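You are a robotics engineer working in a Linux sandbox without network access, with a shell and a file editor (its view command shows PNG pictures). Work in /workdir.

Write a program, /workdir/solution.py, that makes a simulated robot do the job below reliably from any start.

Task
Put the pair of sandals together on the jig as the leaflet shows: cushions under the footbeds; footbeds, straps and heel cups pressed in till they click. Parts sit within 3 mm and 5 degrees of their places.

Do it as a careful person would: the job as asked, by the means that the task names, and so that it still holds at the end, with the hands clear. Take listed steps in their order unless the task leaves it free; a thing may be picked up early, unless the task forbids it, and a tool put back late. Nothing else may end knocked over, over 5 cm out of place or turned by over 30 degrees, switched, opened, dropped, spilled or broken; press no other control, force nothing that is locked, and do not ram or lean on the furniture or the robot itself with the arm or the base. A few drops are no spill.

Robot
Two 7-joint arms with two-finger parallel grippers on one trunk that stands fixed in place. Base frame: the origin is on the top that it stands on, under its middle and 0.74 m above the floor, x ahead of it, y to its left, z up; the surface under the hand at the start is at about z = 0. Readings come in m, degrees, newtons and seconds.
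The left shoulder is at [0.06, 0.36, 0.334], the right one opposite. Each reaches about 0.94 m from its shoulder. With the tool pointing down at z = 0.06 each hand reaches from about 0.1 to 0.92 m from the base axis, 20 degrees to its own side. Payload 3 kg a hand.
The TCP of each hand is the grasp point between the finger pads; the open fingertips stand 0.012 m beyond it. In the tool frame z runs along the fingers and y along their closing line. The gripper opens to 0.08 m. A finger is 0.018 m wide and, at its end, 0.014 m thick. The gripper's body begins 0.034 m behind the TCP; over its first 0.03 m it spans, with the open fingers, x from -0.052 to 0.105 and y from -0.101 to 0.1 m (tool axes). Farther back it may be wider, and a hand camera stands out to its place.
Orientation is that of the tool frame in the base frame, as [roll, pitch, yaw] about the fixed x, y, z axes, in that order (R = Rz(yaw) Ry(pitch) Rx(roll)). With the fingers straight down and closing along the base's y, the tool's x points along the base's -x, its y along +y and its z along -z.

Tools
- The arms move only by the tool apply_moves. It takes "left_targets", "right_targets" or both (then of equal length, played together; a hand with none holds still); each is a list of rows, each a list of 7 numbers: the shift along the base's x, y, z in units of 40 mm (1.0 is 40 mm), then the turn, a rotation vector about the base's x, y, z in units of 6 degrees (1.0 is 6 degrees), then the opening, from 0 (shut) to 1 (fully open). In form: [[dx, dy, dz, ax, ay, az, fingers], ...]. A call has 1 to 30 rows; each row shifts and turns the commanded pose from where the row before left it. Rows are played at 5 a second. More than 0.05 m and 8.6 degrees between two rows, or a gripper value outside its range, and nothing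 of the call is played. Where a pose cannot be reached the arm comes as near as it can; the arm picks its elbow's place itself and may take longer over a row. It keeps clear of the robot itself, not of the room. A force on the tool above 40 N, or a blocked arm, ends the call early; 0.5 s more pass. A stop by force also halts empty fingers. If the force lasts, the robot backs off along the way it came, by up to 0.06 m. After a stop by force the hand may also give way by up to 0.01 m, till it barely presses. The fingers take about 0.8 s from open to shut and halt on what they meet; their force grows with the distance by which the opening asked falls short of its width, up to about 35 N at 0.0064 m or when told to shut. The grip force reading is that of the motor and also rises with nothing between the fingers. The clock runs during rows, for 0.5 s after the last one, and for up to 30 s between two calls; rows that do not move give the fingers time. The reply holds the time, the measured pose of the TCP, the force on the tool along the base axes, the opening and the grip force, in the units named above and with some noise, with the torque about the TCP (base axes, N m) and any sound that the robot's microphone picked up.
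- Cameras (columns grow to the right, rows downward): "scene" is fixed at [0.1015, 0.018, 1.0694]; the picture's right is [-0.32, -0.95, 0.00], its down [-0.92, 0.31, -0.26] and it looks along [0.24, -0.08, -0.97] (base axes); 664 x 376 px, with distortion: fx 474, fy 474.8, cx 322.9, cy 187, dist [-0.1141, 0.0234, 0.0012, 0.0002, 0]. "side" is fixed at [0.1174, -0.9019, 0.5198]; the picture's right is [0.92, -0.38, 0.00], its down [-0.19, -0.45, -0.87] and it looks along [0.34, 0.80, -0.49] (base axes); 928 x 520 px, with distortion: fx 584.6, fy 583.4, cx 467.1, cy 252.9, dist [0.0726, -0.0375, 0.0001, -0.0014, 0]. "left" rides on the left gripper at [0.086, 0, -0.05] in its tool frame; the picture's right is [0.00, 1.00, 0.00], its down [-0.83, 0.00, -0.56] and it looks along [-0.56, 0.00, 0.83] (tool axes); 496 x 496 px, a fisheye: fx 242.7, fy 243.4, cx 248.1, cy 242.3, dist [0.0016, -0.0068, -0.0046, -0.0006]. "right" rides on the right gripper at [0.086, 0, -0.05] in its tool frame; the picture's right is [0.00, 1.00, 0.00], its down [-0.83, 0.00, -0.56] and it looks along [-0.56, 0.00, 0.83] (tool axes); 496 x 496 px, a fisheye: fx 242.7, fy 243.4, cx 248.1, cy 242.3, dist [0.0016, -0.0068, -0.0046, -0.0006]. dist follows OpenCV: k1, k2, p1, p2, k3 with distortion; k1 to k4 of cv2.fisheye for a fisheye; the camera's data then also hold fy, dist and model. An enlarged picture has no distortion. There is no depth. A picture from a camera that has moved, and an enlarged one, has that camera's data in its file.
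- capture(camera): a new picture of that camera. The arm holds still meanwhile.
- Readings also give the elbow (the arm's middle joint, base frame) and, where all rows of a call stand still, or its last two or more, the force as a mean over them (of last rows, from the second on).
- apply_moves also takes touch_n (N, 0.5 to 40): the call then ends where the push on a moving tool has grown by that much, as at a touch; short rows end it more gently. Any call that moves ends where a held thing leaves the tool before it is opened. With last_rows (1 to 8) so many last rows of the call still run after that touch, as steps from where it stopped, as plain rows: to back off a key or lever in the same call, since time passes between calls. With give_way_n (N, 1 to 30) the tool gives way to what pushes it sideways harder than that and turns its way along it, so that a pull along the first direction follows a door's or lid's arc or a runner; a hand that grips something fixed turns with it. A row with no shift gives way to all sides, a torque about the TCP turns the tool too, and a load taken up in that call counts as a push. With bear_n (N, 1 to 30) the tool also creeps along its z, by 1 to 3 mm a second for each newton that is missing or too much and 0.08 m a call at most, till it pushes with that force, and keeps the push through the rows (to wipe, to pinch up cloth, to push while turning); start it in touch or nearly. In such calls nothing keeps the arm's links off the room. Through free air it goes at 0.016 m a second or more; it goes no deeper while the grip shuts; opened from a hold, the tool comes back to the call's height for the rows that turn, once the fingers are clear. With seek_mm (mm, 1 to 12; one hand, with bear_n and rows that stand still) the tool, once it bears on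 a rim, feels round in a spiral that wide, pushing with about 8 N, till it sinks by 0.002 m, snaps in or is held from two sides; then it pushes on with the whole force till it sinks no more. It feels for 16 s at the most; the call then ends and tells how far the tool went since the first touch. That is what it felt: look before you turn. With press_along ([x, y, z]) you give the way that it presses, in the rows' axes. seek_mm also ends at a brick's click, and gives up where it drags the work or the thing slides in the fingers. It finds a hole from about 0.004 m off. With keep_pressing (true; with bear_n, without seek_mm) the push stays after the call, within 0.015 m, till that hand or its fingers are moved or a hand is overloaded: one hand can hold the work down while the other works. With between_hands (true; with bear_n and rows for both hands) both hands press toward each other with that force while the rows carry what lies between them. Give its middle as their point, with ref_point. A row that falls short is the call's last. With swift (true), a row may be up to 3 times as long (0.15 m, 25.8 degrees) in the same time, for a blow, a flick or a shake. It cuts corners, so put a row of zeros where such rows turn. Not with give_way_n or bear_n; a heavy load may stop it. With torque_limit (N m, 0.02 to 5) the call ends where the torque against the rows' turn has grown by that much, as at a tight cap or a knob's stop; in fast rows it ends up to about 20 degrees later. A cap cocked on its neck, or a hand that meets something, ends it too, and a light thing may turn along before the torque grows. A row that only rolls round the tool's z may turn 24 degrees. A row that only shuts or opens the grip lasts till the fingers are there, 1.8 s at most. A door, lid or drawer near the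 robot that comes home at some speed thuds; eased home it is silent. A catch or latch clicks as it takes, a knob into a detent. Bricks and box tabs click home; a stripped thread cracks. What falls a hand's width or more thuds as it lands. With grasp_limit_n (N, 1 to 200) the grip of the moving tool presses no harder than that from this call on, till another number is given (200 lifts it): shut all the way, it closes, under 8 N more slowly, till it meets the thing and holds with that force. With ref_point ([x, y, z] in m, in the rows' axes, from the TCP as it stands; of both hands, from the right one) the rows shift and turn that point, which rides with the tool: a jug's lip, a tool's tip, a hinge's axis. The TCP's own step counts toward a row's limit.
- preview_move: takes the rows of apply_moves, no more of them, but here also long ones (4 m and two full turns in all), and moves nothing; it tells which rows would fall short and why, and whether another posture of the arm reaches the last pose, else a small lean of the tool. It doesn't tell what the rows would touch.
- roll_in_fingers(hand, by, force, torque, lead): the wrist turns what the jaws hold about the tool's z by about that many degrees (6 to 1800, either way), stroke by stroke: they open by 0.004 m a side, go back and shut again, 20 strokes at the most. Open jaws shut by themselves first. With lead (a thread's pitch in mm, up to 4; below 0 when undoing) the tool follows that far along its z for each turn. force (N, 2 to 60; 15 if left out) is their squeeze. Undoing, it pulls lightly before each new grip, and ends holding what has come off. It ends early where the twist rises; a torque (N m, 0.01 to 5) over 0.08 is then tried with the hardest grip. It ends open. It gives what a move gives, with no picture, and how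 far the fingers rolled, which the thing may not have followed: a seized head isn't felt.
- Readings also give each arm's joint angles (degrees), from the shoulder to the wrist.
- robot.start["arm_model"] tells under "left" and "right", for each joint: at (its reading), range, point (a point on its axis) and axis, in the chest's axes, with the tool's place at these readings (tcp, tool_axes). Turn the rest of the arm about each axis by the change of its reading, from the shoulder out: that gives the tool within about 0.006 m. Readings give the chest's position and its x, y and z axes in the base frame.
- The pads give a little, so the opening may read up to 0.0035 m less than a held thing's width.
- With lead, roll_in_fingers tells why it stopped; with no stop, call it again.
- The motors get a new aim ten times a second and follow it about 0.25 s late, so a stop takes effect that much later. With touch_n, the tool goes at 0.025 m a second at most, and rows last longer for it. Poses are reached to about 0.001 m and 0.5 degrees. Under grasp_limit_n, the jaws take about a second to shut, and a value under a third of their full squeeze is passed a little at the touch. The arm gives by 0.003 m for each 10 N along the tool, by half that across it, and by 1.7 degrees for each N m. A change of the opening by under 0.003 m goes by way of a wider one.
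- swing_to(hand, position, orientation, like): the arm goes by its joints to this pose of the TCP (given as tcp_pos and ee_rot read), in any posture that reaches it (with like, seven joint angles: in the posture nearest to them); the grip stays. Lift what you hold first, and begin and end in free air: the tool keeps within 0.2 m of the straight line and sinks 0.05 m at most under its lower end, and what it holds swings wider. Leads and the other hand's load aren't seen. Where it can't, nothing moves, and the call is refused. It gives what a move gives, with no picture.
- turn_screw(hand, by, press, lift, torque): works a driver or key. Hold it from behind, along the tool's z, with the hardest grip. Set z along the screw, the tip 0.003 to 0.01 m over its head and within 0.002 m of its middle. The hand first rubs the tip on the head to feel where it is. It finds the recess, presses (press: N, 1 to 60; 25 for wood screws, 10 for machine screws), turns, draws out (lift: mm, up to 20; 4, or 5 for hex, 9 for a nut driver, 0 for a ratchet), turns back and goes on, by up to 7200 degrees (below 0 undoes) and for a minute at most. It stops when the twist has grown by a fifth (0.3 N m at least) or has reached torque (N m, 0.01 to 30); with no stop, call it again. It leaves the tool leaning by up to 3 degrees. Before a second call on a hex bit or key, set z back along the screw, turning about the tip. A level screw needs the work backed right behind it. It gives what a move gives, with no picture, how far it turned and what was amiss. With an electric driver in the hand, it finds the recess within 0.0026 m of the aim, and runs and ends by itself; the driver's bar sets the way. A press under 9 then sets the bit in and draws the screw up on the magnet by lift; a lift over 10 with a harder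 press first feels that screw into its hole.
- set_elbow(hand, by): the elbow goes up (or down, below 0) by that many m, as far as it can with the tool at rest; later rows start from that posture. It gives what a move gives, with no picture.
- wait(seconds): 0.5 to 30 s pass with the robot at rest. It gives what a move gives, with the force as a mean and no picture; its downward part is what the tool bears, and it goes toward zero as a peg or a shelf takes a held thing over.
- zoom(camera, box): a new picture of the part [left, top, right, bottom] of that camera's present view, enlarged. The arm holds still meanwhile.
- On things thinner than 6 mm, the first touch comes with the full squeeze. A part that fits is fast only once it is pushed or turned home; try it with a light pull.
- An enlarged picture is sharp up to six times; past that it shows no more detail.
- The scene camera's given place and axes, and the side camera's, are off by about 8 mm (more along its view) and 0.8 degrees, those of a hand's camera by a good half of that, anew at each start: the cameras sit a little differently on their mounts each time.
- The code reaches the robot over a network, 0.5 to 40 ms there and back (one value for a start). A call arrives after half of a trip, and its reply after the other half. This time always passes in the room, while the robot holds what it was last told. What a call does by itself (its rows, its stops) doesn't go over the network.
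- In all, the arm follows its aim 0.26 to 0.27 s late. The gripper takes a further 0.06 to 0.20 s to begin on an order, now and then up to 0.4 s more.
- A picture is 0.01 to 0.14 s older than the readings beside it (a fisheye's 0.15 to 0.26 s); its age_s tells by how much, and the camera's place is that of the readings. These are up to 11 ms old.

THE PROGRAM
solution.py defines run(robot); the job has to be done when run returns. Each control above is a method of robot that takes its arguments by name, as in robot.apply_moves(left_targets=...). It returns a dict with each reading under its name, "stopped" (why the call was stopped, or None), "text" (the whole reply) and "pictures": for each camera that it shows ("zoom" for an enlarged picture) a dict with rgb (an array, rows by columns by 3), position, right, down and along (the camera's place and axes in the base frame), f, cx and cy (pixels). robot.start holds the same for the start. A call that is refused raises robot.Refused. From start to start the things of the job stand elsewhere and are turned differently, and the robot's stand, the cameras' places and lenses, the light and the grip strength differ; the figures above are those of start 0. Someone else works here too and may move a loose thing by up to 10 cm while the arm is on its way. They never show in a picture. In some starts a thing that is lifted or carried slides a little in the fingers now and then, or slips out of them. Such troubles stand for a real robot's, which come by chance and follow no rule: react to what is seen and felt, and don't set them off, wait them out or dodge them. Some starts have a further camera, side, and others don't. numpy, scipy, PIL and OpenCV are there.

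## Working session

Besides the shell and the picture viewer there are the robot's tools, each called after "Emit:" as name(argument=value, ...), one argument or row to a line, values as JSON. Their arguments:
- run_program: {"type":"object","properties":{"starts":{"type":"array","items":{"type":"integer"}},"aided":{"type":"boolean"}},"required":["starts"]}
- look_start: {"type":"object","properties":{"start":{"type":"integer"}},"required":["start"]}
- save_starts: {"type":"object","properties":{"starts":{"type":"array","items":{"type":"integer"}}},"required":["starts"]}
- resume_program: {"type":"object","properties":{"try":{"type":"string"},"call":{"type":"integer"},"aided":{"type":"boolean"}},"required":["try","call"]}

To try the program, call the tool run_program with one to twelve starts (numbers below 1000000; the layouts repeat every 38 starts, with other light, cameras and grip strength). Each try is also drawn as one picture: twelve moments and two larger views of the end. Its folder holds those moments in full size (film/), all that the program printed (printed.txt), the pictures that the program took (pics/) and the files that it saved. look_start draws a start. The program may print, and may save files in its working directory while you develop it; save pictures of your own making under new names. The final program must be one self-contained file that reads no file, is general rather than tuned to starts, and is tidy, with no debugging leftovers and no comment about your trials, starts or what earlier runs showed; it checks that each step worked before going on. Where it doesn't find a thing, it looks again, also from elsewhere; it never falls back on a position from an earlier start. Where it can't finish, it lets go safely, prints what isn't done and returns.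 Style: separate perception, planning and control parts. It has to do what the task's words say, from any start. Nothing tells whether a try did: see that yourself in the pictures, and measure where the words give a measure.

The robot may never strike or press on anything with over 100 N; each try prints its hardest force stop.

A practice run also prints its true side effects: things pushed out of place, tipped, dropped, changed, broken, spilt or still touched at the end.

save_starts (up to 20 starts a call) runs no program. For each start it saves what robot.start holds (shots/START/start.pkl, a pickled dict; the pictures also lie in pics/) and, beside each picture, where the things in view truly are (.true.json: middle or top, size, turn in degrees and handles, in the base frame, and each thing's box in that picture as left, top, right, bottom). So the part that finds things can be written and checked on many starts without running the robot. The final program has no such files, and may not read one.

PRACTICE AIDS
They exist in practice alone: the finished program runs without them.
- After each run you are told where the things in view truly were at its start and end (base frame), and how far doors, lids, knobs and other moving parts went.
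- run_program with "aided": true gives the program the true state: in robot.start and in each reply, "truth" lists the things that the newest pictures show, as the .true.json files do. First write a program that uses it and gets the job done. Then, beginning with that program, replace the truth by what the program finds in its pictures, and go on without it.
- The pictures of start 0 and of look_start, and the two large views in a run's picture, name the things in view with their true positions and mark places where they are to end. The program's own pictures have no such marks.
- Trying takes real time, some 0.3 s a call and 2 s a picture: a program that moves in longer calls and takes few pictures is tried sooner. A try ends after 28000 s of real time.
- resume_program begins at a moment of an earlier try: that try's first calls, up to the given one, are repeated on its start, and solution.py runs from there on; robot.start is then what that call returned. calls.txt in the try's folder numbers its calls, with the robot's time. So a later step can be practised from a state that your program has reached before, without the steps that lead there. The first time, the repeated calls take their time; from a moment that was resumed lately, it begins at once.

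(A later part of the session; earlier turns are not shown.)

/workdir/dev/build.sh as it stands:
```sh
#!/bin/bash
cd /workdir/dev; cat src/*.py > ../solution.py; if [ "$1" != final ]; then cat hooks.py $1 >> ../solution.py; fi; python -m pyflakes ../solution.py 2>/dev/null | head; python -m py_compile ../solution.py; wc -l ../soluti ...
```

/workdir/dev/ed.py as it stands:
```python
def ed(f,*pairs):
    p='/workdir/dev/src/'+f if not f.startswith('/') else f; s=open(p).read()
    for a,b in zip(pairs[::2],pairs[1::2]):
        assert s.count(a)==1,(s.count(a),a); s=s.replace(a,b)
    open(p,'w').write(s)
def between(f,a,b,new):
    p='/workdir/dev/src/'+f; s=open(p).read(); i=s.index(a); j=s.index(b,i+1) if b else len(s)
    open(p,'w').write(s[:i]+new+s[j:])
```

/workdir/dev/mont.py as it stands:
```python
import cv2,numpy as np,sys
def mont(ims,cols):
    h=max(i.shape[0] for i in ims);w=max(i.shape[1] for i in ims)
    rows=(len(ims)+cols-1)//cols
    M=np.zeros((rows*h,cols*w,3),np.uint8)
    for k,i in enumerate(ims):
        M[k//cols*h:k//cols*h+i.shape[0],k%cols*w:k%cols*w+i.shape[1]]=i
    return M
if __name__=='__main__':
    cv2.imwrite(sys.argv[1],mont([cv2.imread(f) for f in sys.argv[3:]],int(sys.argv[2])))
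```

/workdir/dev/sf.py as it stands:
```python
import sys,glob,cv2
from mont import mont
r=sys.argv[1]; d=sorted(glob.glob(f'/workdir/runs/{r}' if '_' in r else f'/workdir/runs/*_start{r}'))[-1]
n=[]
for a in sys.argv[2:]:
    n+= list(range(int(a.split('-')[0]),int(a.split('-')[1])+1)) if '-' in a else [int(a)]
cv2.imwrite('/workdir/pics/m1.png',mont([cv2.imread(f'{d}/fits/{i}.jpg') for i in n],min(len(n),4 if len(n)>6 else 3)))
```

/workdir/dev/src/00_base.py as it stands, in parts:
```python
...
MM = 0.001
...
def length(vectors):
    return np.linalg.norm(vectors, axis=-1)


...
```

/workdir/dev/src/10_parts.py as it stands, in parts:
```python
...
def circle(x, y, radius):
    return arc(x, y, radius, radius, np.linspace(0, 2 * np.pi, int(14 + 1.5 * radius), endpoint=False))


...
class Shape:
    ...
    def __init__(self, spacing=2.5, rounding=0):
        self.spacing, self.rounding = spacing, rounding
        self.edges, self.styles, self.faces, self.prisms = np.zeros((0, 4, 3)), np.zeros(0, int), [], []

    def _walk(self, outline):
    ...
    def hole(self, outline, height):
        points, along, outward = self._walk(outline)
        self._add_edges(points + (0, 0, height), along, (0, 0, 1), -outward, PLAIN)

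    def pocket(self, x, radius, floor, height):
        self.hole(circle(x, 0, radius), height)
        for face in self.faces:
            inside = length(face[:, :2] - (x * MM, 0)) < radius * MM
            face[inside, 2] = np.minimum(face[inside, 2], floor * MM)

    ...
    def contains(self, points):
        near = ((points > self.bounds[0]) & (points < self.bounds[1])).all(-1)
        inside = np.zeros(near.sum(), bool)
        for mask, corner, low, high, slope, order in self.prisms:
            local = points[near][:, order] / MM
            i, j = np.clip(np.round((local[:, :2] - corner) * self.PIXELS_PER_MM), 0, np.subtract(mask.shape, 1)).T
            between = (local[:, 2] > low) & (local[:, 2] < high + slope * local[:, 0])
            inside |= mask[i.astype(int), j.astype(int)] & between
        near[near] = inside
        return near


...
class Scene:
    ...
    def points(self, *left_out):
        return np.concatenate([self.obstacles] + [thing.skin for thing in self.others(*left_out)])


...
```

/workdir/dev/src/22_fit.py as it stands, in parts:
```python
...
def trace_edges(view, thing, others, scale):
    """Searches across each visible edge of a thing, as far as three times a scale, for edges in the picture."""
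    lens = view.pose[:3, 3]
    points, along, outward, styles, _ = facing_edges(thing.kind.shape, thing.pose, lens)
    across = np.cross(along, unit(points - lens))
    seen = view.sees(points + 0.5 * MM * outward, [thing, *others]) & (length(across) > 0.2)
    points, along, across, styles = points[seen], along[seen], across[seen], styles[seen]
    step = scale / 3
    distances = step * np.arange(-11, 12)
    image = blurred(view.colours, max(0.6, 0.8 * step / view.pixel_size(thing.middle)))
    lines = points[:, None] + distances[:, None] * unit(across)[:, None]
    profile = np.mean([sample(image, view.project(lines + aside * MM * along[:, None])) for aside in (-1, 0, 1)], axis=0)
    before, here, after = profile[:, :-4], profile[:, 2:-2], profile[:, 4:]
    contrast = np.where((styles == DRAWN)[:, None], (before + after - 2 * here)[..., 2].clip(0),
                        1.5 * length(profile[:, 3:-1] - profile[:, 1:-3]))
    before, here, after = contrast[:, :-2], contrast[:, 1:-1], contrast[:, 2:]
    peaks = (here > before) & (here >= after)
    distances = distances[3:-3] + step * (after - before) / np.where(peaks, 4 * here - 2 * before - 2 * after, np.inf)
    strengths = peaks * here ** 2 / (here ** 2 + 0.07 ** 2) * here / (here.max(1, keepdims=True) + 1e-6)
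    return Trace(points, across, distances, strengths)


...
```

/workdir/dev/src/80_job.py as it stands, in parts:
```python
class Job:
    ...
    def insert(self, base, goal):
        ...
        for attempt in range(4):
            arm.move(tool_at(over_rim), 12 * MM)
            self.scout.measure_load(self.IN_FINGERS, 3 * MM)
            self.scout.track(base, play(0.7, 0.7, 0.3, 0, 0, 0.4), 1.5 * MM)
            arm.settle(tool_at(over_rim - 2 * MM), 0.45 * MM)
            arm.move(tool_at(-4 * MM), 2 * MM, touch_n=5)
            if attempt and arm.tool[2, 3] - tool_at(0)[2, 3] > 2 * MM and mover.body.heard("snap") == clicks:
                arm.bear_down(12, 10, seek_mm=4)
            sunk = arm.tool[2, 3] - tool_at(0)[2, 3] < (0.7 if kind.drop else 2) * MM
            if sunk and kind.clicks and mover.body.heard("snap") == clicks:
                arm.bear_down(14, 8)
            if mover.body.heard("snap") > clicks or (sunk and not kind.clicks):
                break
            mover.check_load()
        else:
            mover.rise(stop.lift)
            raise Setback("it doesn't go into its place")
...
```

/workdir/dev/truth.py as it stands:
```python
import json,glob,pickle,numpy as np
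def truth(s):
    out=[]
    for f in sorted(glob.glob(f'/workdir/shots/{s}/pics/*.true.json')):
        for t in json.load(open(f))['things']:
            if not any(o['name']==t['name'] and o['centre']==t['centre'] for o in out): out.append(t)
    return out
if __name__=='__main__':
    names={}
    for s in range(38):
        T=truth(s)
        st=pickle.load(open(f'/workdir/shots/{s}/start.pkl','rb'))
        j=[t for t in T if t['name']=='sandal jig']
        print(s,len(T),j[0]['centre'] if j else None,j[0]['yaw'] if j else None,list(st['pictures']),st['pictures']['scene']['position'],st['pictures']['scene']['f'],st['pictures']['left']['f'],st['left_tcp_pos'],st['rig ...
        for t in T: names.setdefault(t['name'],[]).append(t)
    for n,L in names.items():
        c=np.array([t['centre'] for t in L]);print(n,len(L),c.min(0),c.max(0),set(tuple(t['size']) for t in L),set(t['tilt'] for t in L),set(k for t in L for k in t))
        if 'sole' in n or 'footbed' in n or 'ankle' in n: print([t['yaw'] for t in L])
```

```bash
cd /workdir/dev; grep -n "" /workdir/runs/020_start11/dev.txt | sed -n '/======== left sole/,$p' | cut -c1-220 | head -150; python sf.py 020_start11 19-27
```

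```text
88:  225.1 step ======== left sole -1 real 216 cpu 64
89:  225.1 pick left left sole at [0.31 0.03 0.01] hold (-22, 1.2, 12) tilt 0 cost 0.9 lift 0.051
90:  231.4     swing   [0.4388, -0.3598, 0.6276] F [-0.4, -0.4, 0.1] op 0.0803   [  0. -25.  -0. 100.   0. 105.   0.]
91:  232.7     swing   [0.5195, 0.2501, 0.4821] F [-0.1, -0.1, -0.3] op 0.08   [ 12. -16.   1. 114.   0.  82.  14.]
92:  235.1     swing   [0.2919, 0.0331, 0.0667] F [0.0, -0.4, 0.6] op 0.08   [ 53.  11.   2. 155.  -1.  13.  56.]
93:  236.0     apply 1x [0. 0. 0.] f75  [0.2918, 0.033, 0.0667] F [0.5, 0.6, 0.6] op 0.0747   
94:  237.0   #3 track left sole e0.87 c0.92 s1.00 d [-0.4 -1.5  0.9  0.   0.  -0.1] TRUE-err [0.3 0.4 1.1] yaw -0.3 tilt 0.0/0 
95:  238.0     apply 1x [-0.5 -1.3  0.7] f75  [0.2912, 0.0318, 0.0677] F [0.6, -0.1, -0.1] op 0.0747   
96:  239.1     apply 3x [ -0.1  -0.4 -30.6] f75  [0.2916, 0.031, 0.036] F [0.8, -0.5, -0.4] op 0.0747   
97:  240.1   #4 track left sole e0.79 c0.87 s1.00 d [-0.3 -0.6  0.   0.   0.  -0.1] TRUE-err [-0.1 -0.2  1.1] yaw -0.4 tilt 0.0/0 
98:  241.5     apply 4x [ -0.6  -0.4 -19.1] f75 {'touch_n': 6} [0.2907, 0.0305, 0.0178] F [0.6, 0.2, 0.4] op 0.0747   
99:  243.0     apply 1x [0. 0. 0.] f0  [0.2908, 0.0305, 0.0182] F [0.3, -0.6, -0.1] op 0.0614   
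100:  244.1     apply 3x [ 0.   0.  50.5] f0  [0.29, 0.0304, 0.0684] F [0.1, 0.4, -1.4] op 0.0614   
101:  245.2   #5 measure_load left sole e0.83 c0.74 s0.93 d [ 0.5 -0.   0.3  0.1  0.3  0.3] TRUE-err [-0.5 -0.8  1.1] yaw -0.0 tilt 0.4/0 
102:  245.2 insert 
103:  246.6     swing   [0.321, -0.0819, 0.0891] F [-0.7, 0.0, 0.0] op 0.0614   [ 60.  19.  -1. 135.   0.  26.  59.]
104:  247.6   #6 measure_load left sole e0.82 c0.78 s0.92 d [-0.  -0.1 -0.1  0.1 -0.  -0. ] TRUE-err [-0.3 -0.4  1.2] yaw 0.0 tilt 0.1/0 
105:  247.6   #7 track jig e0.59 c0.94 s0.60 d [-0.5 -1.3 -0.2  0.   0.  -0. ] TRUE-err [-0.1 -0.4 -0.3] yaw -0.1 tilt 0.0/0 
106:  248.5     apply 1x [-0.5 -0.9 -1.9] f0  [0.3201, -0.0823, 0.0876] F [-0.2, -0.1, -1.2] op 0.0614   
107:  249.6     apply 3x [  0.4  -0.6 -34. ] f0  [0.3207, -0.0837, 0.0532] F [-0.3, -0.7, -0.2] op 0.0614   
108:  250.7   #8 measure_load left sole e0.83 c0.76 s0.92 d [-0.1 -0.  -0.1 -0.1  0.  -0.1] TRUE-err [ 0.2 -0.3  0.5] yaw -0.6 tilt 0.1/0 
109:  250.7   #9 track jig e0.61 c0.89 s0.46 d [ 0.  -0.2 -0.   0.   0.  -0. ] TRUE-err [-0.1 -0.6 -0.3] yaw -0.2 tilt 0.0/0 
110:  251.6     apply 1x [ 0.   0.3 -1.4] f0  [0.3206, -0.0835, 0.052] F [0.6, 0.2, -0.1] op 0.0614   
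111:  254.1     apply 10x [  0.    0.4 -18.4] f0 {'touch_n': 5} [0.3207, -0.0831, 0.039] F [-0.1, -0.6, 0.5] op 0.0614 stopped in row 10 (left hand): the force on the tool changed by as much as was asked; the commanded p
112:  254.1 release 
113:  255.0     apply 1x [0. 0. 0.] f75  [0.3207, -0.083, 0.0388] F [0.3, -0.4, 0.6] op 0.0756   
114:  256.1     apply 3x [ 0.  0. 50.] f75  [0.3195, -0.0833, 0.0868] F [-0.8, 0.3, 0.3] op 0.0756   
115:  257.1   #10 track left sole e0.88 c0.89 s1.00 d [ 0.2  0.7  1.5  0.2 -0.1  0.1] TRUE-err [ 0.4 -0.1  1.2] yaw -0.1 tilt 0.3/0 
116:  257.1 step ======== right sole 1 real 241 cpu 65
117:  257.1 pick left right sole at [ 0.35 -0.31  0.01] hold (-22, -1.2, 12) tilt 0 cost 0.8 lift 0.051
118:  259.6     swing   [0.3305, -0.3163, 0.0667] F [0.2, -0.2, 0.7] op 0.0756   [66. 52.  4. 80. -4. 48. 74.]
119:  260.6   #11 track right sole e0.85 c0.88 s1.00 d [-0.3 -1.6  1.   0.   0.  -0.1] TRUE-err [ 0.4 -0.6  1.1] yaw -0.5 tilt 0.0/0 
120:  261.6     apply 1x [-0.2 -1.7  0.7] f75  [0.3302, -0.3179, 0.0668] F [-0.5, -0.4, 0.2] op 0.0756   
121:  262.7     apply 3x [  0.2  -0.4 -29.7] f75  [0.3311, -0.3197, 0.037] F [-0.5, -0.4, -0.3] op 0.0756   
122:  263.7   #12 track right sole e0.76 c0.86 s1.00 d [-0.2 -0.2 -0.2  0.   0.  -0. ] TRUE-err [ 0.2 -0.8  0.9] yaw -0.5 tilt 0.0/0 
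123:  265.3     apply 5x [ -0.9   1.2 -20.1] f75 {'touch_n': 6} [0.3305, -0.3179, 0.0169] F [0.3, -0.5, 0.3] op 0.0756   
124:  267.0     apply 1x [0. 0. 0.] f0  [0.3307, -0.3179, 0.0168] F [0.3, 0.3, -0.4] op 0.062   
125:  268.1     apply 3x [ 0.   0.  50.5] f0  [0.3285, -0.3175, 0.0669] F [0.2, 0.2, -0.4] op 0.062   
126:  269.1   #13 measure_load right sole e0.84 c0.72 s0.92 d [ 0.2 -0.9 -0.1  0.  -0.2  0.1] TRUE-err [ 0.4 -0.9  0.8] yaw -0.4 tilt 0.1/0 
127:  269.1 insert 
128:  270.9     swing   [0.3214, -0.1968, 0.0891] F [0.6, 0.1, -1.2] op 0.062   [ 64.  32.   1. 113.  -0.  36.  65.]
129:  271.9   #14 measure_load right sole e0.83 c0.75 s0.92 d [-0.2  0.2  0.   0.2  0.  -0. ] TRUE-err [-0.3 -0.5  0.7] yaw 0.0 tilt 0.1/0 
130:  271.9   #15 track jig e0.67 c0.97 s0.35 d [ 0.4  0.8  0.3  0.   0.  -0. ] TRUE-err [ 0.2  0.2 -0. ] yaw -0.2 tilt 0.0/0 
131:  273.2     apply 3x [  0.4   0.8 -35.8] f0  [0.321, -0.1954, 0.053] F [-0.7, 0.0, -0.6] op 0.062   
132:  274.3   #16 measure_load right sole e0.84 c0.74 s0.92 d [-0.2  0.1 -0.1 -0.   0.1 -0. ] TRUE-err [-0.6 -0.8  1. ] yaw -0.5 tilt 0.2/0 
133:  274.3   #17 track jig e0.67 c0.90 s0.27 d [-0.   0.7  0.4  0.   0.   0.2] TRUE-err [0.2 0.9 0.4] yaw -0.1 tilt 0.0/0 
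134:  275.2     apply 1x [ 0.7 -0.3 -1.3] f0  [0.3219, -0.1958, 0.052] F [0.1, -0.1, -0.5] op 0.062   
135:  275.9     apply 1x [ 0.   0.2 -0.5] f0  [0.3219, -0.1967, 0.0518] F [0.7, -0.1, -0.4] op 0.062   
136:  276.6     apply 1x [ 0.   0.9 -0.3] f0  [0.3216, -0.1959, 0.0515] F [-0.7, 0.1, -1.6] op 0.062   
137:  277.4     apply 1x [ 0.3  0.3 -0.1] f0  [0.323, -0.1951, 0.0522] F [-0.5, 0.0, -0.9] op 0.062   
138:  278.1     apply 1x [-0.8 -0.4 -0.6] f0  [0.3219, -0.1956, 0.0507] F [-1.2, 0.5, -1.4] op 0.062   
139:  280.2     apply 9x [  0.    0.  -17.3] f0 {'touch_n': 5} [0.3211, -0.1957, 0.0382] F [0.3, -0.4, 0.9] op 0.062 stopped in row 8 (left hand): the force on the tool changed by as much as was asked; the commanded pose
140:  280.2 release 
141:  281.1     apply 1x [0. 0. 0.] f75  [0.3211, -0.1957, 0.0381] F [-0.2, -0.2, -0.3] op 0.0749   
142:  282.3     apply 3x [ 0.  0. 50.] f75  [0.3228, -0.1944, 0.0907] F [0.0, -0.3, 0.3] op 0.0749   
143:  283.3   #18 track right sole e0.89 c0.87 s1.00 d [-0.3  0.2  0.6  0.3 -0.2  0. ] TRUE-err [-0.1  0.1  1. ] yaw -0.0 tilt 0.4/0 
144:  283.3 step ======== heel cushion -1 real 263 cpu 66
145:  283.3 pick right heel cushion at [0.31 0.23 0.01] hold (0, 0, 6.5) tilt 0 cost 1.0 lift 0.050
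146:  286.1     swing   [0.5368, 0.2224, 0.5199] F [0.1, 0.2, 0.6] op 0.0749   [ 16. -11.   0. 103.   0.  88.  16.]
147:  288.0     swing   [0.4393, 0.3588, 0.6278] F [0.7, -0.1, -0.1] op 0.0749   [  0. -25.   0. 100.  -0. 105.   0.]
148:  289.4     swing   [0.5447, -0.2141, 0.5211] F [-0.5, 0.1, 0.0] op 0.0803   [ 16.  -9.   1. 101.   0.  88.  -6.]
149:  291.7     swing   [0.3116, 0.2356, 0.0658] F [0.3, -0.9, 0.2] op 0.0803   [ 66.  39.   2. 104.  -2.  37. -22.]
150:  292.8     apply 1x [0. 0. 0.] f42  [0.3117, 0.2355, 0.0658] F [1.3, 0.0, 0.1] op 0.0423   
151:  293.9   #19 track heel cushion e0.86 c0.96 s1.00 d [-2.3 -0.   0.2  0.   0.   0. ] TRUE-err [-0.2  0.4 -0.2] yaw -0.0 tilt 0.0/0 
152:  294.8     apply 1x [-1.5 -0.1  0.4] f42  [0.3107, 0.2352, 0.0667] F [-0.3, 0.9, -0.5] op 0.0423   
153:  295.9     apply 3x [ -0.8   0.2 -30.4] f42  [0.31, 0.2345, 0.0362] F [-0.1, -1.0, 0.1] op 0.0423   
154:  296.9   #20 track heel cushion e0.86 c0.95 s1.00 d [-0.  -0.1  0.2  0.   0.   0. ] TRUE-err [-0.2  0.2 -0.1] yaw -0.0 tilt 0.0/0 
155:  298.3     apply 4x [ -0.6   0.5 -20. ] f42 {'touch_n': 6} [0.3089, 0.2366, 0.0164] F [-0.5, -1.2, 0.3] op 0.0423   
156:  299.0     apply 1x [ 0.8 -1.1  0. ] f42  [0.3104, 0.2356, 0.0167] F [0.2, 0.6, 0.0] op 0.0423   
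157:  300.2     apply 1x [0. 0. 0.] f0  [0.3103, 0.2356, 0.0166] F [-0.5, -0.5, 0.6] op 0.0265   
158:  301.5     apply 3x [ 0.  0. 50.] f0  [0.3104, 0.2362, 0.0668] F [0.0, 0.3, -1.1] op 0.0265   
159:  302.5   #21 measure_load heel cushion e0.86 c0.94 s0.86 d [-0.  -1.1  1.8 -1.7  0.  -0. ] TRUE-err [ 0.5 -0.2  1.7] yaw -0.0 tilt 1.7/0 
160:  302.5 insert 
161:  305.0     swing   [0.2852, -0.0814, 0.1075] F [0.0, 0.9, -0.5] op 0.0265   [ 47.  -2.   4. 164.   7.  17. -75.]
162:  306.0   #22 measure_load heel cushion e0.87 c0.90 s0.86 d [ 0.6 -1.   0.6 -0.8 -0.5 -0. ] TRUE-err [ 1.1 -1.4  2.2] yaw -0.0 tilt 0.7/2 
163:  306.0   #23 track left sole e0.89 c0.85 s1.00 d [ 0.2 -1.3 -0.7 -0.   0.  -0. ] TRUE-err [0.8 0.1 1.1] yaw 0.0 tilt 0.3/0 
164:  306.9     apply 1x [-0.3 -0.5 -2.9] f0  [0.2853, -0.0819, 0.104] F [-0.5, 0.4, 0.7] op 0.0265   
165:  308.2     apply 4x [ -0.6  -0.3 -43.1] f0  [0.2839, -0.0822, 0.0606] F [-0.5, -0.1, 1.2] op 0.0265   
166:  309.2   #24 measure_load heel cushion e0.85 c0.93 s0.86 d [ 0.1 -0.2  0.1 -0.1 -0.1 -0. ] TRUE-err [ 0.8 -1.2  2.2] yaw -0.0 tilt 0.4/3 
167:  309.2   #25 track left sole e0.87 c0.80 s0.77 d [ 0.   0.  -0.2 -0.  -0.  -0. ] TRUE-err [0.8 0.1 0.9] yaw -0.0 tilt 0.3/0 
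168:  310.1     apply 1x [ 0.7  0.3 -1.5] f0  [0.2846, -0.082, 0.0592] F [0.5, 0.5, -0.5] op 0.0265   
169:  311.3     apply 5x [-0.   0.  -9.6] f0 {'touch_n': 5} [0.2845, -0.082, 0.0563] F [-0.3, 0.0, 1.6] op 0.0265 stopped in row 3 (right hand): the force on the tool changed by as much as was asked; the commanded pose n
170:  312.1     apply 1x [0.1 0.  4.3] f0  [0.2844, -0.0821, 0.0597] F [0.4, 0.4, 0.5] op 0.0265   
171:  313.1   #26 measure_load heel cushion e0.82 c0.92 s0.86 d [-0.1  0.2  0.3  0.7  0.4  0. ] TRUE-err [ 0.5 -1.7  2.7] yaw -0.0 tilt 1.1/4 
172:  313.1   #27 track left sole e0.87 c0.78 s0.77 d [-0.1  0.2 -0.1  0.   0.  -0. ] TRUE-err [0.7 0.4 0.9] yaw -0.0 tilt 0.3/0 
173:  313.9     apply 1x [ 0.   0.2 -1.2] f0  [0.2851, -0.0815, 0.0596] F [-0.2, 0.1, 1.0] op 0.0265   
174:  314.6     apply 1x [-0.5 -0.2 -1.1] f0  [0.2852, -0.0816, 0.0582] F [0.4, 0.4, 1.6] op 0.0265   
175:  315.4     apply 1x [-0.5 -0.2  0. ] f0  [0.2831, -0.0814, 0.0576] F [0.0, -0.3, 0.1] op 0.0265   
176:  316.1     apply 1x [ 1.1 -0.3  0.5] f0  [0.2847, -0.0818, 0.0589] F [0.4, -0.6, -0.3] op 0.0265   
177:  316.9     apply 1x [-0.1 -0.  -0.5] f0  [0.2836, -0.0824, 0.0587] F [-0.4, -0.8, 0.6] op 0.0265   
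178:  318.4     apply 5x [ 0.9  0.6 -9.5] f0 {'touch_n': 5} [0.2851, -0.0827, 0.0536] F [-0.6, 0.5, 0.1] op 0.0265 stopped in row 5 (right hand): the force on the tool changed by as much as was asked; the commanded pose 
179:  318.4 release 
180:  319.3     apply 1x [0. 0. 0.] f42  [0.2851, -0.0827, 0.0537] F [0.5, -0.2, 0.2] op 0.0424   
181:  320.4     apply 3x [ 0.  0. 50.] f42  [0.2866, -0.0834, 0.102] F [0.2, -0.1, 0.0] op 0.0426   
182:  321.4   #28 track heel cushion e0.00 c0.00 s0.00 d [0. 0. 0. 0. 0. 0.] TRUE-err [1.6 0.5 1.3] yaw -0.0 tilt 0.3/0 
183:  321.4 SETBACK in insert : the heel cushion isn't in its place
184:  321.4 find_again 
185:  321.4 search_near 
186:  322.7     apply 1x [0. 0. 0.] f80  [0.2867, -0.0833, 0.1018] F [0.2, -0.1, 0.4] op 0.0799   
187:  325.0     swing   [0.3468, -0.1496, 0.2208] F [0.7, -0.1, 0.4] op 0.0799   [ 37. -24.  -0. 162.  -0.  42.  -8.]
188:  326.1 pick left heel cushion at [ 0.28 -0.09  0.05] hold (0, 0, 6.5) tilt 0 cost 0.8 lift 0.050
189:  330.3     swing   [0.4385, -0.3604, 0.6276] F [-0.2, 0.2, -0.1] op 0.0799   [ -0. -25.   0. 100.   0. 105.   0.]
190:  331.6     swing   [0.5117, 0.2308, 0.6076] F [0.2, -0.6, 0.0] op 0.0749   [ 14. -20.   2. 102.  -1.  86.  16.]
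191:  333.7     swing   [0.2841, -0.0886, 0.1075] F [0.4, -0.2, 0.6] op 0.0749   [ 58.  15.   5. 137.  -3.  27.  66.]
192:  335.6     apply 1x [0. 0. 0.] f42  [0.2843, -0.0877, 0.1066] F [-0.4, -0.4, 0.6] op 0.0419   
193:  336.6   #29 track heel cushion e0.90 c0.58 s1.00 d [-5.5  3.2 -0.1  0.   0.   0. ] TRUE-err [-5.1 -0.5  9.5] yaw -0.0 tilt 0.0/0 
194:  337.5     apply 1x [-4.3  2.6  0.2] f42  [0.28, -0.0847, 0.1064] F [0.6, 0.0, -0.2] op 0.0419   
195:  338.6     apply 3x [ -1.1   0.2 -29.4] f42  [0.2793, -0.0847, 0.0772] F [0.2, 0.1, -0.2] op 0.0419   
196:  339.6   #30 track heel cushion e0.87 c0.43 s1.00 d [-1.8  0.5 -0.3  0.   0.   0. ] TRUE-err [-7.  -0.   9.1] yaw -0.0 tilt 0.0/0 
197:  341.2     apply 5x [ -2.    0.8 -20.8] f42 {'touch_n': 6} [0.2763, -0.084, 0.0574] F [-0.2, 1.1, -0.1] op 0.0419   
198:  341.9     apply 1x [ 0.6 -0.  -0.6] f42  [0.2766, -0.0848, 0.0577] F [0.4, -1.1, -0.5] op 0.0419   
199:  342.7     apply 1x [ 0.4  0.6 -0.9] f42  [0.2766, -0.0835, 0.0566] F [-0.8, 0.9, 0.8] op 0.0419   
200:  343.8     apply 1x [0. 0. 0.] f0  [0.2766, -0.0835, 0.0566] F [0.4, -0.2, 0.2] op 0.0   
201:  345.1     apply 1x [0. 0. 0.] f42  [0.2766, -0.0835, 0.0565] F [0.5, -1.1, 0.0] op 0.0423   
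202:  346.3     apply 3x [ 0.   0.  50.5] f42  [0.2778, -0.0831, 0.107] F [-0.8, 0.0, -0.3] op 0.0423   
203:  346.3 SETBACK in pick : the heel cushion isn't between the fingers as it should be
204:  346.3 find_again 
205:  346.3 search_near 
206:  347.5     apply 1x [0. 0. 0.] f80  [0.2778, -0.0832, 0.1069] F [0.2, -0.7, 1.3] op 0.0799   
207:  349.0     swing   [0.2741, 0.0057, 0.2208] F [-0.3, -0.1, -0.1] op 0.0799   [ 59. -13.  -0. 152.  -0.  41.  59.]
208:  350.0 pick left heel cushion at [ 0.28 -0.08  0.05] hold (0, 0, 6.5) tilt 0 cost 0.8 lift 0.050
209:  353.4     swing   [0.2811, -0.0806, 0.1074] F [-0.5, 0.0, -0.8] op 0.0799   [ 60.  14.   3. 139.  -2.  27.  65.]
210:  354.5     apply 1x [0. 0. 0.] f42  [0.2811, -0.0805, 0.1073] F [-0.6, 0.6, -0.2] op 0.0419   
211:  355.5   #31 track heel cushion e0.90 c0.59 s1.00 d [-2.3 -3.6 -0.   0.   0.   0. ] TRUE-err [-5.2  0.2  9.6] yaw -0.0 tilt 0.0/0 
212:  356.4     apply 1x [-1.8 -2.6 -0.1] f42  [0.2796, -0.0824, 0.1072] F [0.4, 0.1, -0.4] op 0.0419   
213:  357.2     apply 1x [-0.6 -1.1 -0.1] f42  [0.2787, -0.0836, 0.1071] F [0.2, 0.1, 0.6] op 0.0419   
214:  358.3     apply 3x [  0.2  -0.2 -30. ] f42  [0.278, -0.0846, 0.0758] F [-0.8, 0.6, 0.6] op 0.0419   
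215:  359.3   #32 track heel cushion e0.87 c0.41 s1.00 d [-2.  -0.4 -0.4  0.   0.   0. ] TRUE-err [-7.2 -0.2  9.3] yaw -0.0 tilt 0.0/0 
216:  360.7     apply 4x [ -1.1   0.5 -19.2] f42 {'touch_n': 6} [0.2771, -0.0832, 0.0568] F [0.2, 0.5, -0.7] op 0.0419   
217:  361.4     apply 1x [-0.2 -0.8 -0. ] f42  [0.2771, -0.0833, 0.0568] F [-0.4, -0.3, -0.4] op 0.0419   
218:  362.2     apply 1x [-0.2 -0.7 -0. ] f42  [0.2765, -0.0846, 0.0568] F [0.8, -0.5, 0.0] op 0.0419   
219:  363.3     apply 1x [0. 0. 0.] f0  [0.2765, -0.0846, 0.0567] F [0.2, 0.3, -0.4] op 0.0002   
220:  364.4     apply 1x [0. 0. 0.] f42  [0.2766, -0.0845, 0.0567] F [0.0, -0.3, 0.1] op 0.0417   
221:  365.6     apply 3x [ 0.   0.  50.5] f42  [0.2768, -0.0863, 0.1098] F [-0.6, 0.1, 0.0] op 0.0417   
222:  365.6 SETBACK in pick : the heel cushion isn't between the fingers as it should be
223:  365.6 find_again 
224:  365.6 search_near 
225:  366.8     apply 1x [0. 0. 0.] f80  [0.2769, -0.0864, 0.1097] F [-0.1, 0.0, 0.4] op 0.0799   
226:  371.7     swing   [0.2806, -0.1739, 0.221] F [0.1, -0.4, 0.3] op 0.0799   [  60.   13.    8.  120.   -3.   48. -111.]
227:  372.7 pick left heel cushion at [ 0.29 -0.09  0.05] hold (0, 0, 6.5) tilt 0 cost 0.8 lift 0.050
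228:  379.2     swing   [0.2907, -0.0902, 0.1149] F [0.0, -0.6, -0.6] op 0.0799   [ 67.  15.  -4. 136.   2.  29.  61.]
229:  380.3     apply 1x [0. 0. 0.] f42  [0.2907, -0.0902, 0.1148] F [-0.4, 0.2, -0.1] op 0.0416   
230:  381.3   #33 track heel cushion e0.35 c0.10 s1.00 d [ 7.5 -1.5  0.1  0.   0.   0. ] TRUE-err [14.1 -7.6 17.5] yaw -0.0 tilt 0.0/0 
231:  381.3 SETBACK in pick : the heel cushion isn't where it was
232:  381.3 find_again 
233:  381.3 search_near 
234:  382.6     apply 1x [0. 0. 0.] f80  [0.2907, -0.0902, 0.1148] F [-0.7, -0.2, 0.0] op 0.08   
235:  386.2     swing   [0.2013, -0.0862, 0.2212] F [0.0, -0.4, -0.2] op 0.08   [-26.  27.  98. 140. -35.  50.   8.]
236:  387.2 pick left heel cushion at [ 0.28 -0.08  0.05] hold (0, 0, 6.5) tilt 0 cost 0.8 lift 0.050
237:  392.1     swing   [0.2823, -0.0809, 0.1075] F [0.3, -0.2, 0.0] op 0.08   [ 50.  15.  13. 139.  -7.  27.  68.]
```

View /workdir/pics/m1.png

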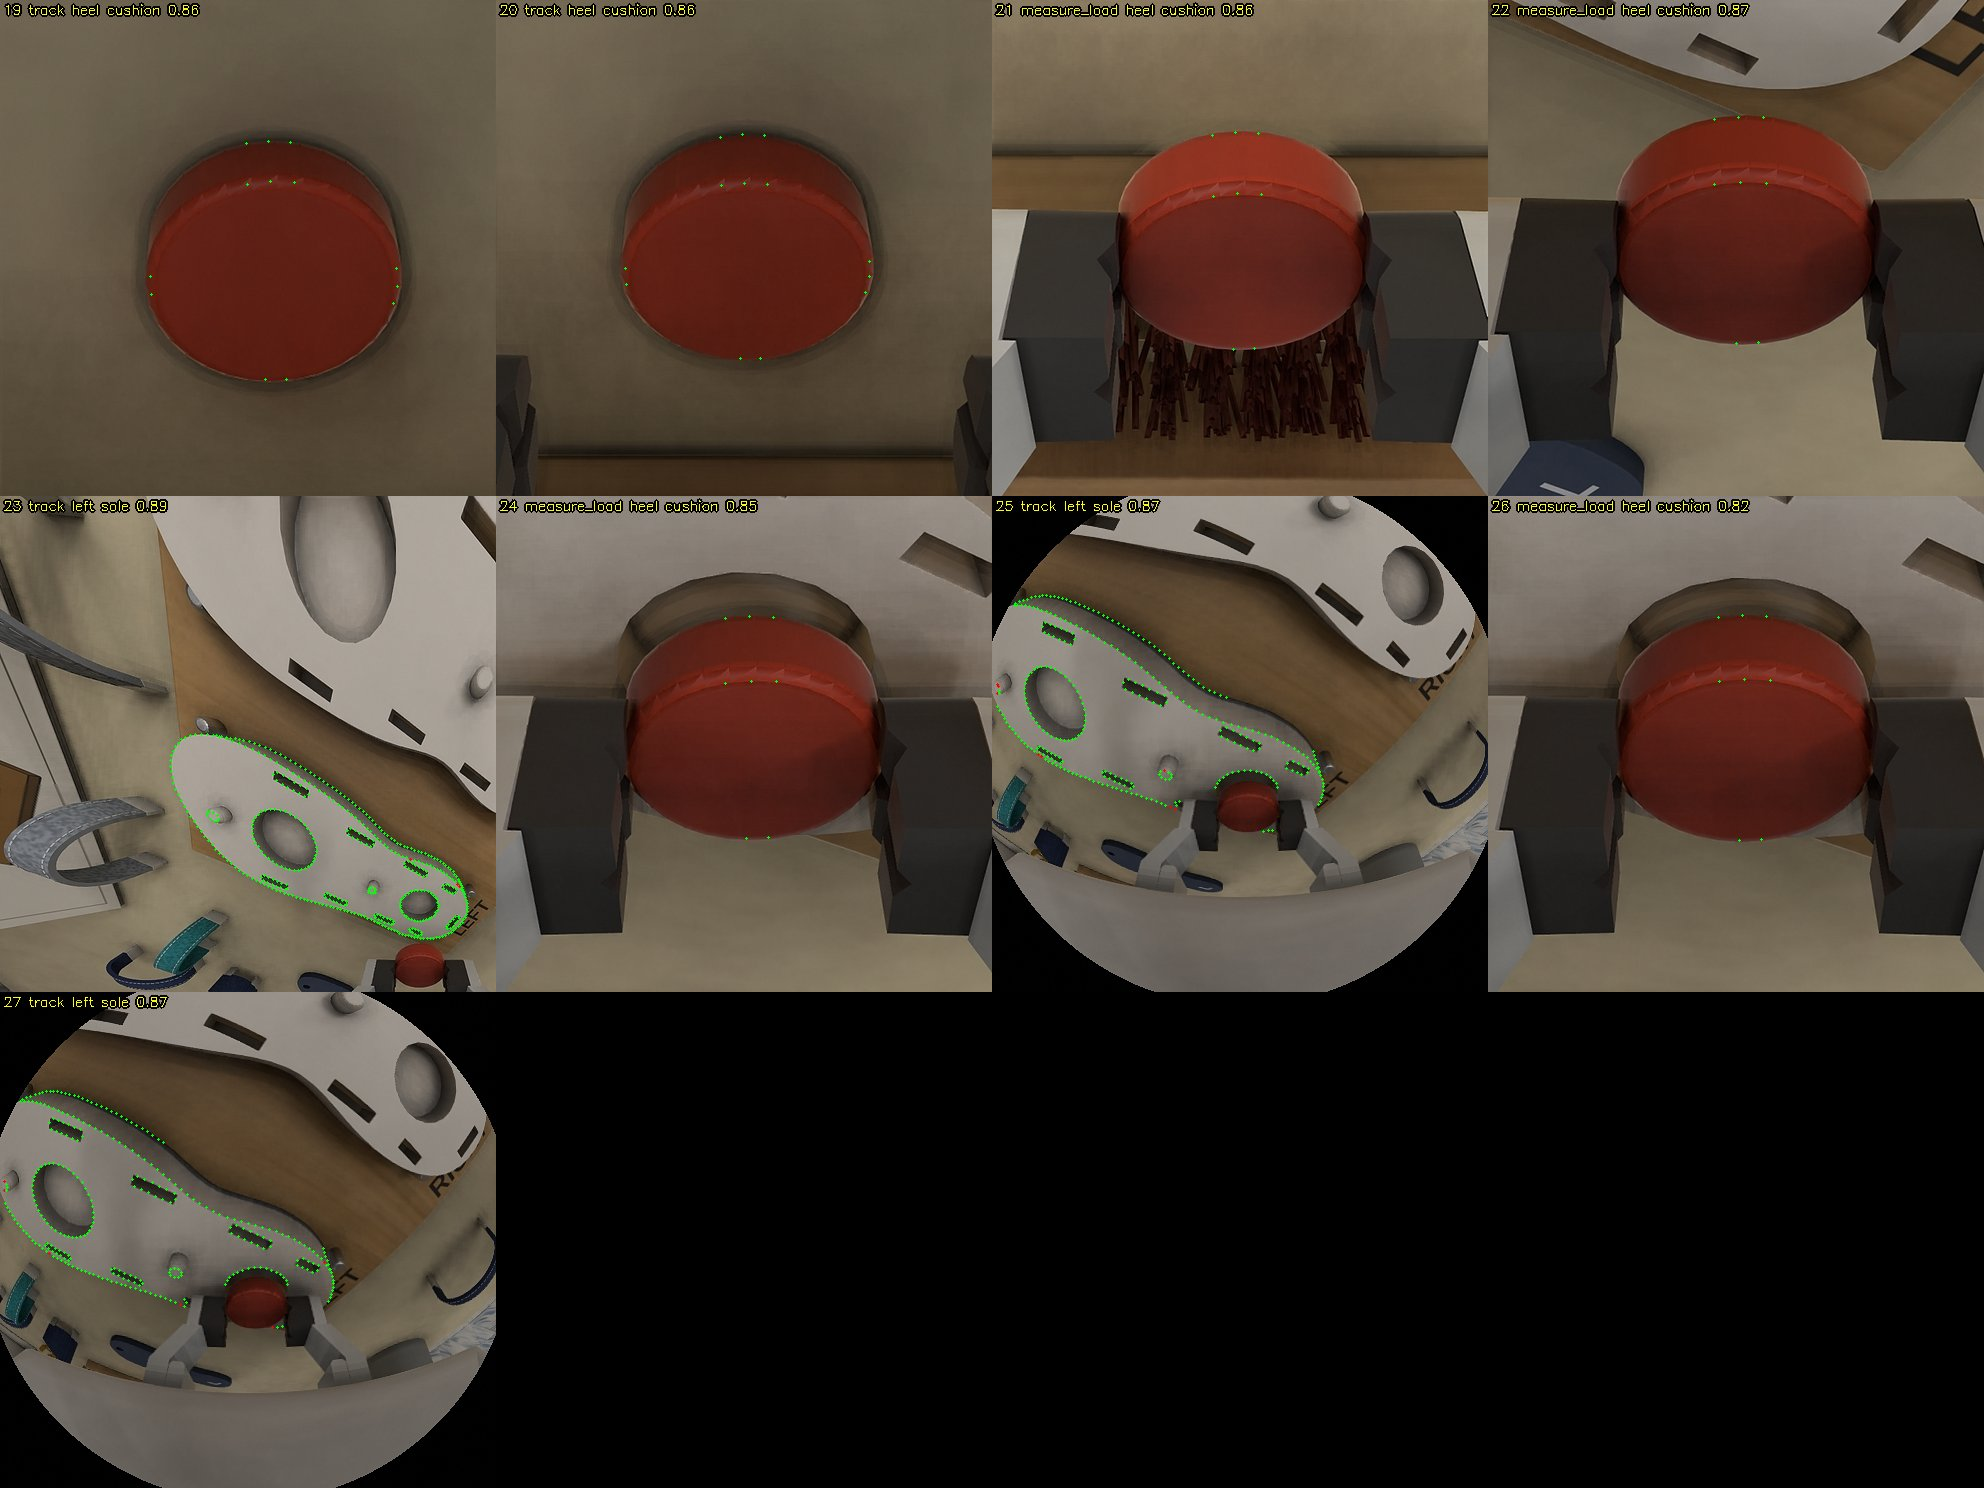

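```bash
cd /workdir/dev; python - <<'E'
from ed import *
ed('10_parts.py',
"""        self.edges, self.styles, self.faces, self.prisms = np.zeros((0, 4, 3)), np.zeros(0, int), [], []
""","""        self.edges, self.styles = np.zeros((0, 4, 3)), np.zeros(0, int)
        self.faces, self.prisms, self.pockets = [], [], []
""",
"""        self.hole(circle(x, 0, radius), height)
        for face""","""        self.hole(circle(x, 0, radius), height)
        self.pockets.append(MM * np.array([x, radius, floor]))
        for face""",
"""        inside = np.zeros(near.sum(), bool)
""","""        for x, radius, floor in self.pockets:
            near &= (length(points[..., :2] - (x, 0)) > radius) | (points[..., 2] < floor)
        inside = np.zeros(near.sum(), bool)
""")
ed('22_fit.py',"points + 0.5 * MM * outward","points + 0.9 * MM * outward")
ed('80_job.py',"< (0.7 if kind.drop else 2) * MM","< (1.2 if kind.drop else 2) * MM")
E
./build.sh; python - <<'E'
import sys; sys.path.insert(0,'/workdir/dev')
from truth import truth
for t in truth(11): print(t)
E
```

```text
1846 ../solution.py
{'name': 'sandal jig', 'centre': [0.335, -0.14, 0.016], 'size': [0.22, 0.236, 0.032], 'yaw': -90.0, 'tilt': 0, 'foot_top_z': [0.0, 0.032], 'box': [-10, -24, 191, 149]}
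{'name': 'left sandal sole', 'centre': [0.313, 0.03, 0.014], 'size': [0.194, 0.08, 0.028], 'yaw': 1.0, 'tilt': 0, 'foot_top_z': [0.0, 0.028], 'box': [149, -28, 243, 59]}
{'name': 'heel cushion', 'centre': [0.31, 0.235, 0.005], 'size': [0.028, 0.028, 0.009], 'yaw': 11.0, 'tilt': 0, 'foot_top_z': [0.0, 0.009], 'box': [354, -12, 393, 18]}
{'name': 'ball cushion', 'centre': [0.432, 0.254, 0.005], 'size': [0.036, 0.036, 0.009], 'yaw': 76.0, 'tilt': 0, 'foot_top_z': [0.0, 0.009], 'box': [367, 67, 404, 104]}
{'name': 'right sandal sole', 'centre': [0.352, -0.315, 0.014], 'size': [0.194, 0.08, 0.028], 'yaw': 4.0, 'tilt': 0, 'foot_top_z': [0.0, 0.028], 'box': [-9, 38, 64, 145]}
{'name': 'heel cushion', 'centre': [0.57, -0.496, 0.005], 'size': [0.028, 0.028, 0.009], 'yaw': 147.0, 'tilt': 0, 'foot_top_z': [0.0, 0.009], 'box': [-14, 193, -4, 209]}
{'name': 'ball cushion', 'centre': [0.323, -0.517, 0.005], 'size': [0.036, 0.036, 0.009], 'yaw': 136.0, 'tilt': 0, 'foot_top_z': [0.0, 0.009]}
{'name': 'left footbed', 'centre': [0.267, 0.148, 0.004], 'size': [0.174, 0.062, 0.008], 'yaw': -8.0, 'tilt': 0, 'foot_top_z': [0.0, 0.008], 'box': [271, -27, 349, 21]}
{'name': 'toe strap', 'centre': [0.504, 0.166, 0.022], 'size': [0.016, 0.071, 0.044], 'yaw': 101.0, 'tilt': 0, 'foot_top_z': [0.0, 0.044], 'box': [308, 98, 337, 160]}
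{'name': 'instep strap', 'centre': [0.454, 0.083, 0.028], 'size': [0.016, 0.056, 0.055], 'yaw': -12.0, 'tilt': 0, 'foot_top_z': [0.0, 0.056], 'box': [224, 71, 279, 96]}
{'name': 'ankle strap', 'centre': [0.495, -0.014, 0.032], 'size': [0.016, 0.054, 0.064], 'yaw': -5.0, 'tilt': 0, 'foot_top_z': [0.0, 0.065], 'box': [140, 109, 196, 136]}
{'name': 'heel cup', 'centre': [0.414, 0.172, 0.026], 'size': [0.029, 0.052, 0.051], 'yaw': 31.0, 'tilt': 0, 'foot_top_z': [0.0, 0.051], 'box': [304, 34, 368, 85]}
{'name': 'right footbed', 'centre': [0.328, -0.43, 0.004], 'size': [0.174, 0.062, 0.008], 'yaw': 2.0, 'tilt': 0, 'foot_top_z': [0.0, 0.008]}
{'name': 'toe strap', 'centre': [0.129, -0.157, 0.022], 'size': [0.016, 0.071, 0.044], 'yaw': 5.0, 'tilt': 0, 'foot_top_z': [0.0, 0.044]}
{'name': 'instep strap', 'centre': [0.588, -0.413, 0.028], 'size': [0.016, 0.056, 0.055], 'yaw': -16.0, 'tilt': 0, 'foot_top_z': [0.0, 0.056], 'box': [-9, 198, 5, 222]}
{'name': 'ankle strap', 'centre': [0.492, -0.136, 0.032], 'size': [0.016, 0.054, 0.064], 'yaw': 27.0, 'tilt': 0, 'foot_top_z': [0.0, 0.065], 'box': [57, 112, 111, 155]}
```

Emit:
run_program(
  starts=[11,3],
  aided=true,
)

```text
start 11: the program ran to its end; ended at 500 s after 419 calls; force stops 1, the hardest at 40 N; side effects: none; picture: runs/021_start11/film.png
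truly, at the start (base frame, m): sandal jig middle [0.335, -0.14, 0.016], turned -90.0 degrees; left sandal sole middle [0.313, 0.03, 0.014], turned 1.0 degrees; heel cushion middle [0.31, 0.235, 0.005], turned 11.0 degrees; ball cushion middle [0.432, 0.254, 0.005], turned 76.0 degrees; right sandal sole middle [0.352, -0.315, 0.014], turned 4.0 degrees; heel cushion middle [0.57, -0.496, 0.005], turned 147.0 degrees; ball cushion middle [0.323, -0.517, 0.005], turned 136.0 degrees; left footbed middle [0.267, 0.148, 0.004], turned -8.0 degrees; toe strap middle [0.504, 0.166, 0.022], turned 101.0 degrees; instep strap middle [0.454, 0.083, 0.028], turned -12.0 degrees; ankle strap middle [0.495, -0.014, 0.032], turned -5.0 degrees; heel cup middle [0.414, 0.172, 0.026], turned 31.0 degrees; right footbed middle [0.328, -0.43, 0.004], turned 2.0 degrees; toe strap middle [0.129, -0.157, 0.022], turned 5.0 degrees; instep strap middle [0.588, -0.413, 0.028], turned -16.0 degrees; ankle strap middle [0.492, -0.136, 0.032], turned 27.0 degrees
truly, at the end (base frame, m): sandal jig middle [0.334, -0.141, 0.016], turned -89.0 degrees; left sandal sole middle [0.343, -0.086, 0.035], turned 2.0 degrees; heel cushion middle [0.285, -0.087, 0.036], turned 48.0 degrees; ball cushion middle [0.384, -0.085, 0.036], turned -63.0 degrees; right sandal sole middle [0.343, -0.196, 0.035], turned 0.0 degrees; heel cushion middle [0.57, -0.496, 0.005], turned 147.0 degrees; ball cushion middle [0.385, -0.084, 0.045], turned 3.0 degrees; left footbed middle [0.267, 0.148, 0.004], turned -8.0 degrees; toe strap middle [0.504, 0.166, 0.022], turned 101.0 degrees; instep strap middle [0.454, 0.083, 0.028], turned -12.0 degrees; ankle strap middle [0.495, -0.014, 0.032], turned -5.0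 degrees; heel cup middle [0.414, 0.172, 0.026], turned 31.0 degrees; right footbed middle [0.328, -0.43, 0.004], turned 2.0 degrees; toe strap middle [0.129, -0.157, 0.022], turned 5.0 degrees; instep strap middle [0.588, -0.413, 0.028], turned -16.0 degrees; ankle strap middle [0.492, -0.136, 0.032], turned 27.0 degrees
heel cushion: the heel cushion slipped out of the fingers
ball cushion: it doesn't sit right
ball cushion: it doesn't sit right
ball cushion: none was found that a hand can take
ball cushion: none was found that a hand can take
ball cushion: none was found that a hand can take
ball cushion: none was found that a hand can take
ball cushion: none was found that a hand can take
ball cushion: none was found that a hand can take
ball cushion: none was found that a hand can take
Giving up: the ball cushion couldn't be put in
Not done: ball cushion (left sandal), heel cushion (right sandal), ball cushion (right sandal), left footbed (left sandal), right footbed (right sandal), toe strap (left sandal), toe strap (right sandal), instep strap (left sandal), instep strap (right sandal), ankle strap (left sandal), ankle strap (right sandal), heel cup (left sandal), heel cup (right sandal)

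start 3: the program ran to its end; ended at 335 s after 291 calls; force stops 0; side effects: none; picture: runs/021_start3/film.png
truly, at the start (base frame, m): sandal jig middle [0.335, 0.01, 0.016], turned -90.0 degrees; left sandal sole middle [0.326, 0.189, 0.014], turned -2.0 degrees; heel cushion middle [0.56, 0.335, 0.005], turned 90.0 degrees; ball cushion middle [0.06, 0.145, 0.005], turned -5.0 degrees; right sandal sole middle [0.322, -0.161, 0.014], turned 1.0 degrees; heel cushion middle [0.473, -0.363, 0.005], turned 51.0 degrees; ball cushion middle [0.413, -0.352, 0.005], turned 71.0 degrees; left footbed middle [0.325, 0.282, 0.004], turned 0.0 degrees; toe strap middle [0.141, 0.212, 0.022], turned -26.0 degrees; instep strap middle [0.345, 0.366, 0.028], turned -44.0 degrees; ankle strap middle [0.491, 0.129, 0.032], turned 7.0 degrees; heel cup middle [0.498, 0.372, 0.026], turned -79.0 degrees; right footbed middle [0.39, -0.267, 0.004], turned 1.0 degrees; toe strap middle [0.557, -0.242, 0.022], turned 74.0 degrees; instep strap middle [0.483, -0.095, 0.028], turned 174.0 degrees; ankle strap middle [0.495, 0.006, 0.032], turned 15.0 degrees
truly, at the end (base frame, m): sandal jig middle [0.335, 0.01, 0.016], turned -90.0 degrees; left sandal sole middle [0.343, 0.066, 0.035], turned 0.0 degrees; heel cushion middle [0.286, 0.067, 0.045], turned 120.0 degrees; ball cushion middle [0.06, 0.145, 0.005], turned -5.0 degrees; right sandal sole middle [0.343, -0.045, 0.035], turned 1.0 degrees; heel cushion middle [0.285, 0.067, 0.036], turned 141.0 degrees; ball cushion middle [0.413, -0.352, 0.005], turned 71.0 degrees; left footbed middle [0.325, 0.282, 0.004], turned 0.0 degrees; toe strap middle [0.141, 0.212, 0.022], turned -26.0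 degrees; instep strap middle [0.345, 0.366, 0.028], turned -44.0 degrees; ankle strap middle [0.491, 0.129, 0.032], turned 7.0 degrees; heel cup middle [0.498, 0.372, 0.026], turned -79.0 degrees; right footbed middle [0.39, -0.267, 0.004], turned 1.0 degrees; toe strap middle [0.557, -0.242, 0.022], turned 74.0 degrees; instep strap middle [0.483, -0.095, 0.028], turned 174.0 degrees; ankle strap middle [0.495, 0.006, 0.032], turned 15.0 degrees
heel cushion: it doesn't sit right
heel cushion: it doesn't sit right
heel cushion: none was found that a hand can take
heel cushion: none was found that a hand can take
heel cushion: none was found that a hand can take
heel cushion: none was found that a hand can take
heel cushion: none was found that a hand can take
heel cushion: none was found that a hand can take
heel cushion: none was found that a hand can take
Giving up: the heel cushion couldn't be put in
Not done: heel cushion (left sandal), ball cushion (left sandal), heel cushion (right sandal), ball cushion (right sandal), left footbed (left sandal), right footbed (right sandal), toe strap (left sandal), toe strap (right sandal), instep strap (left sandal), instep strap (right sandal), ankle strap (left sandal), ankle strap (right sandal), heel cup (left sandal), heel cup (right sandal)
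```

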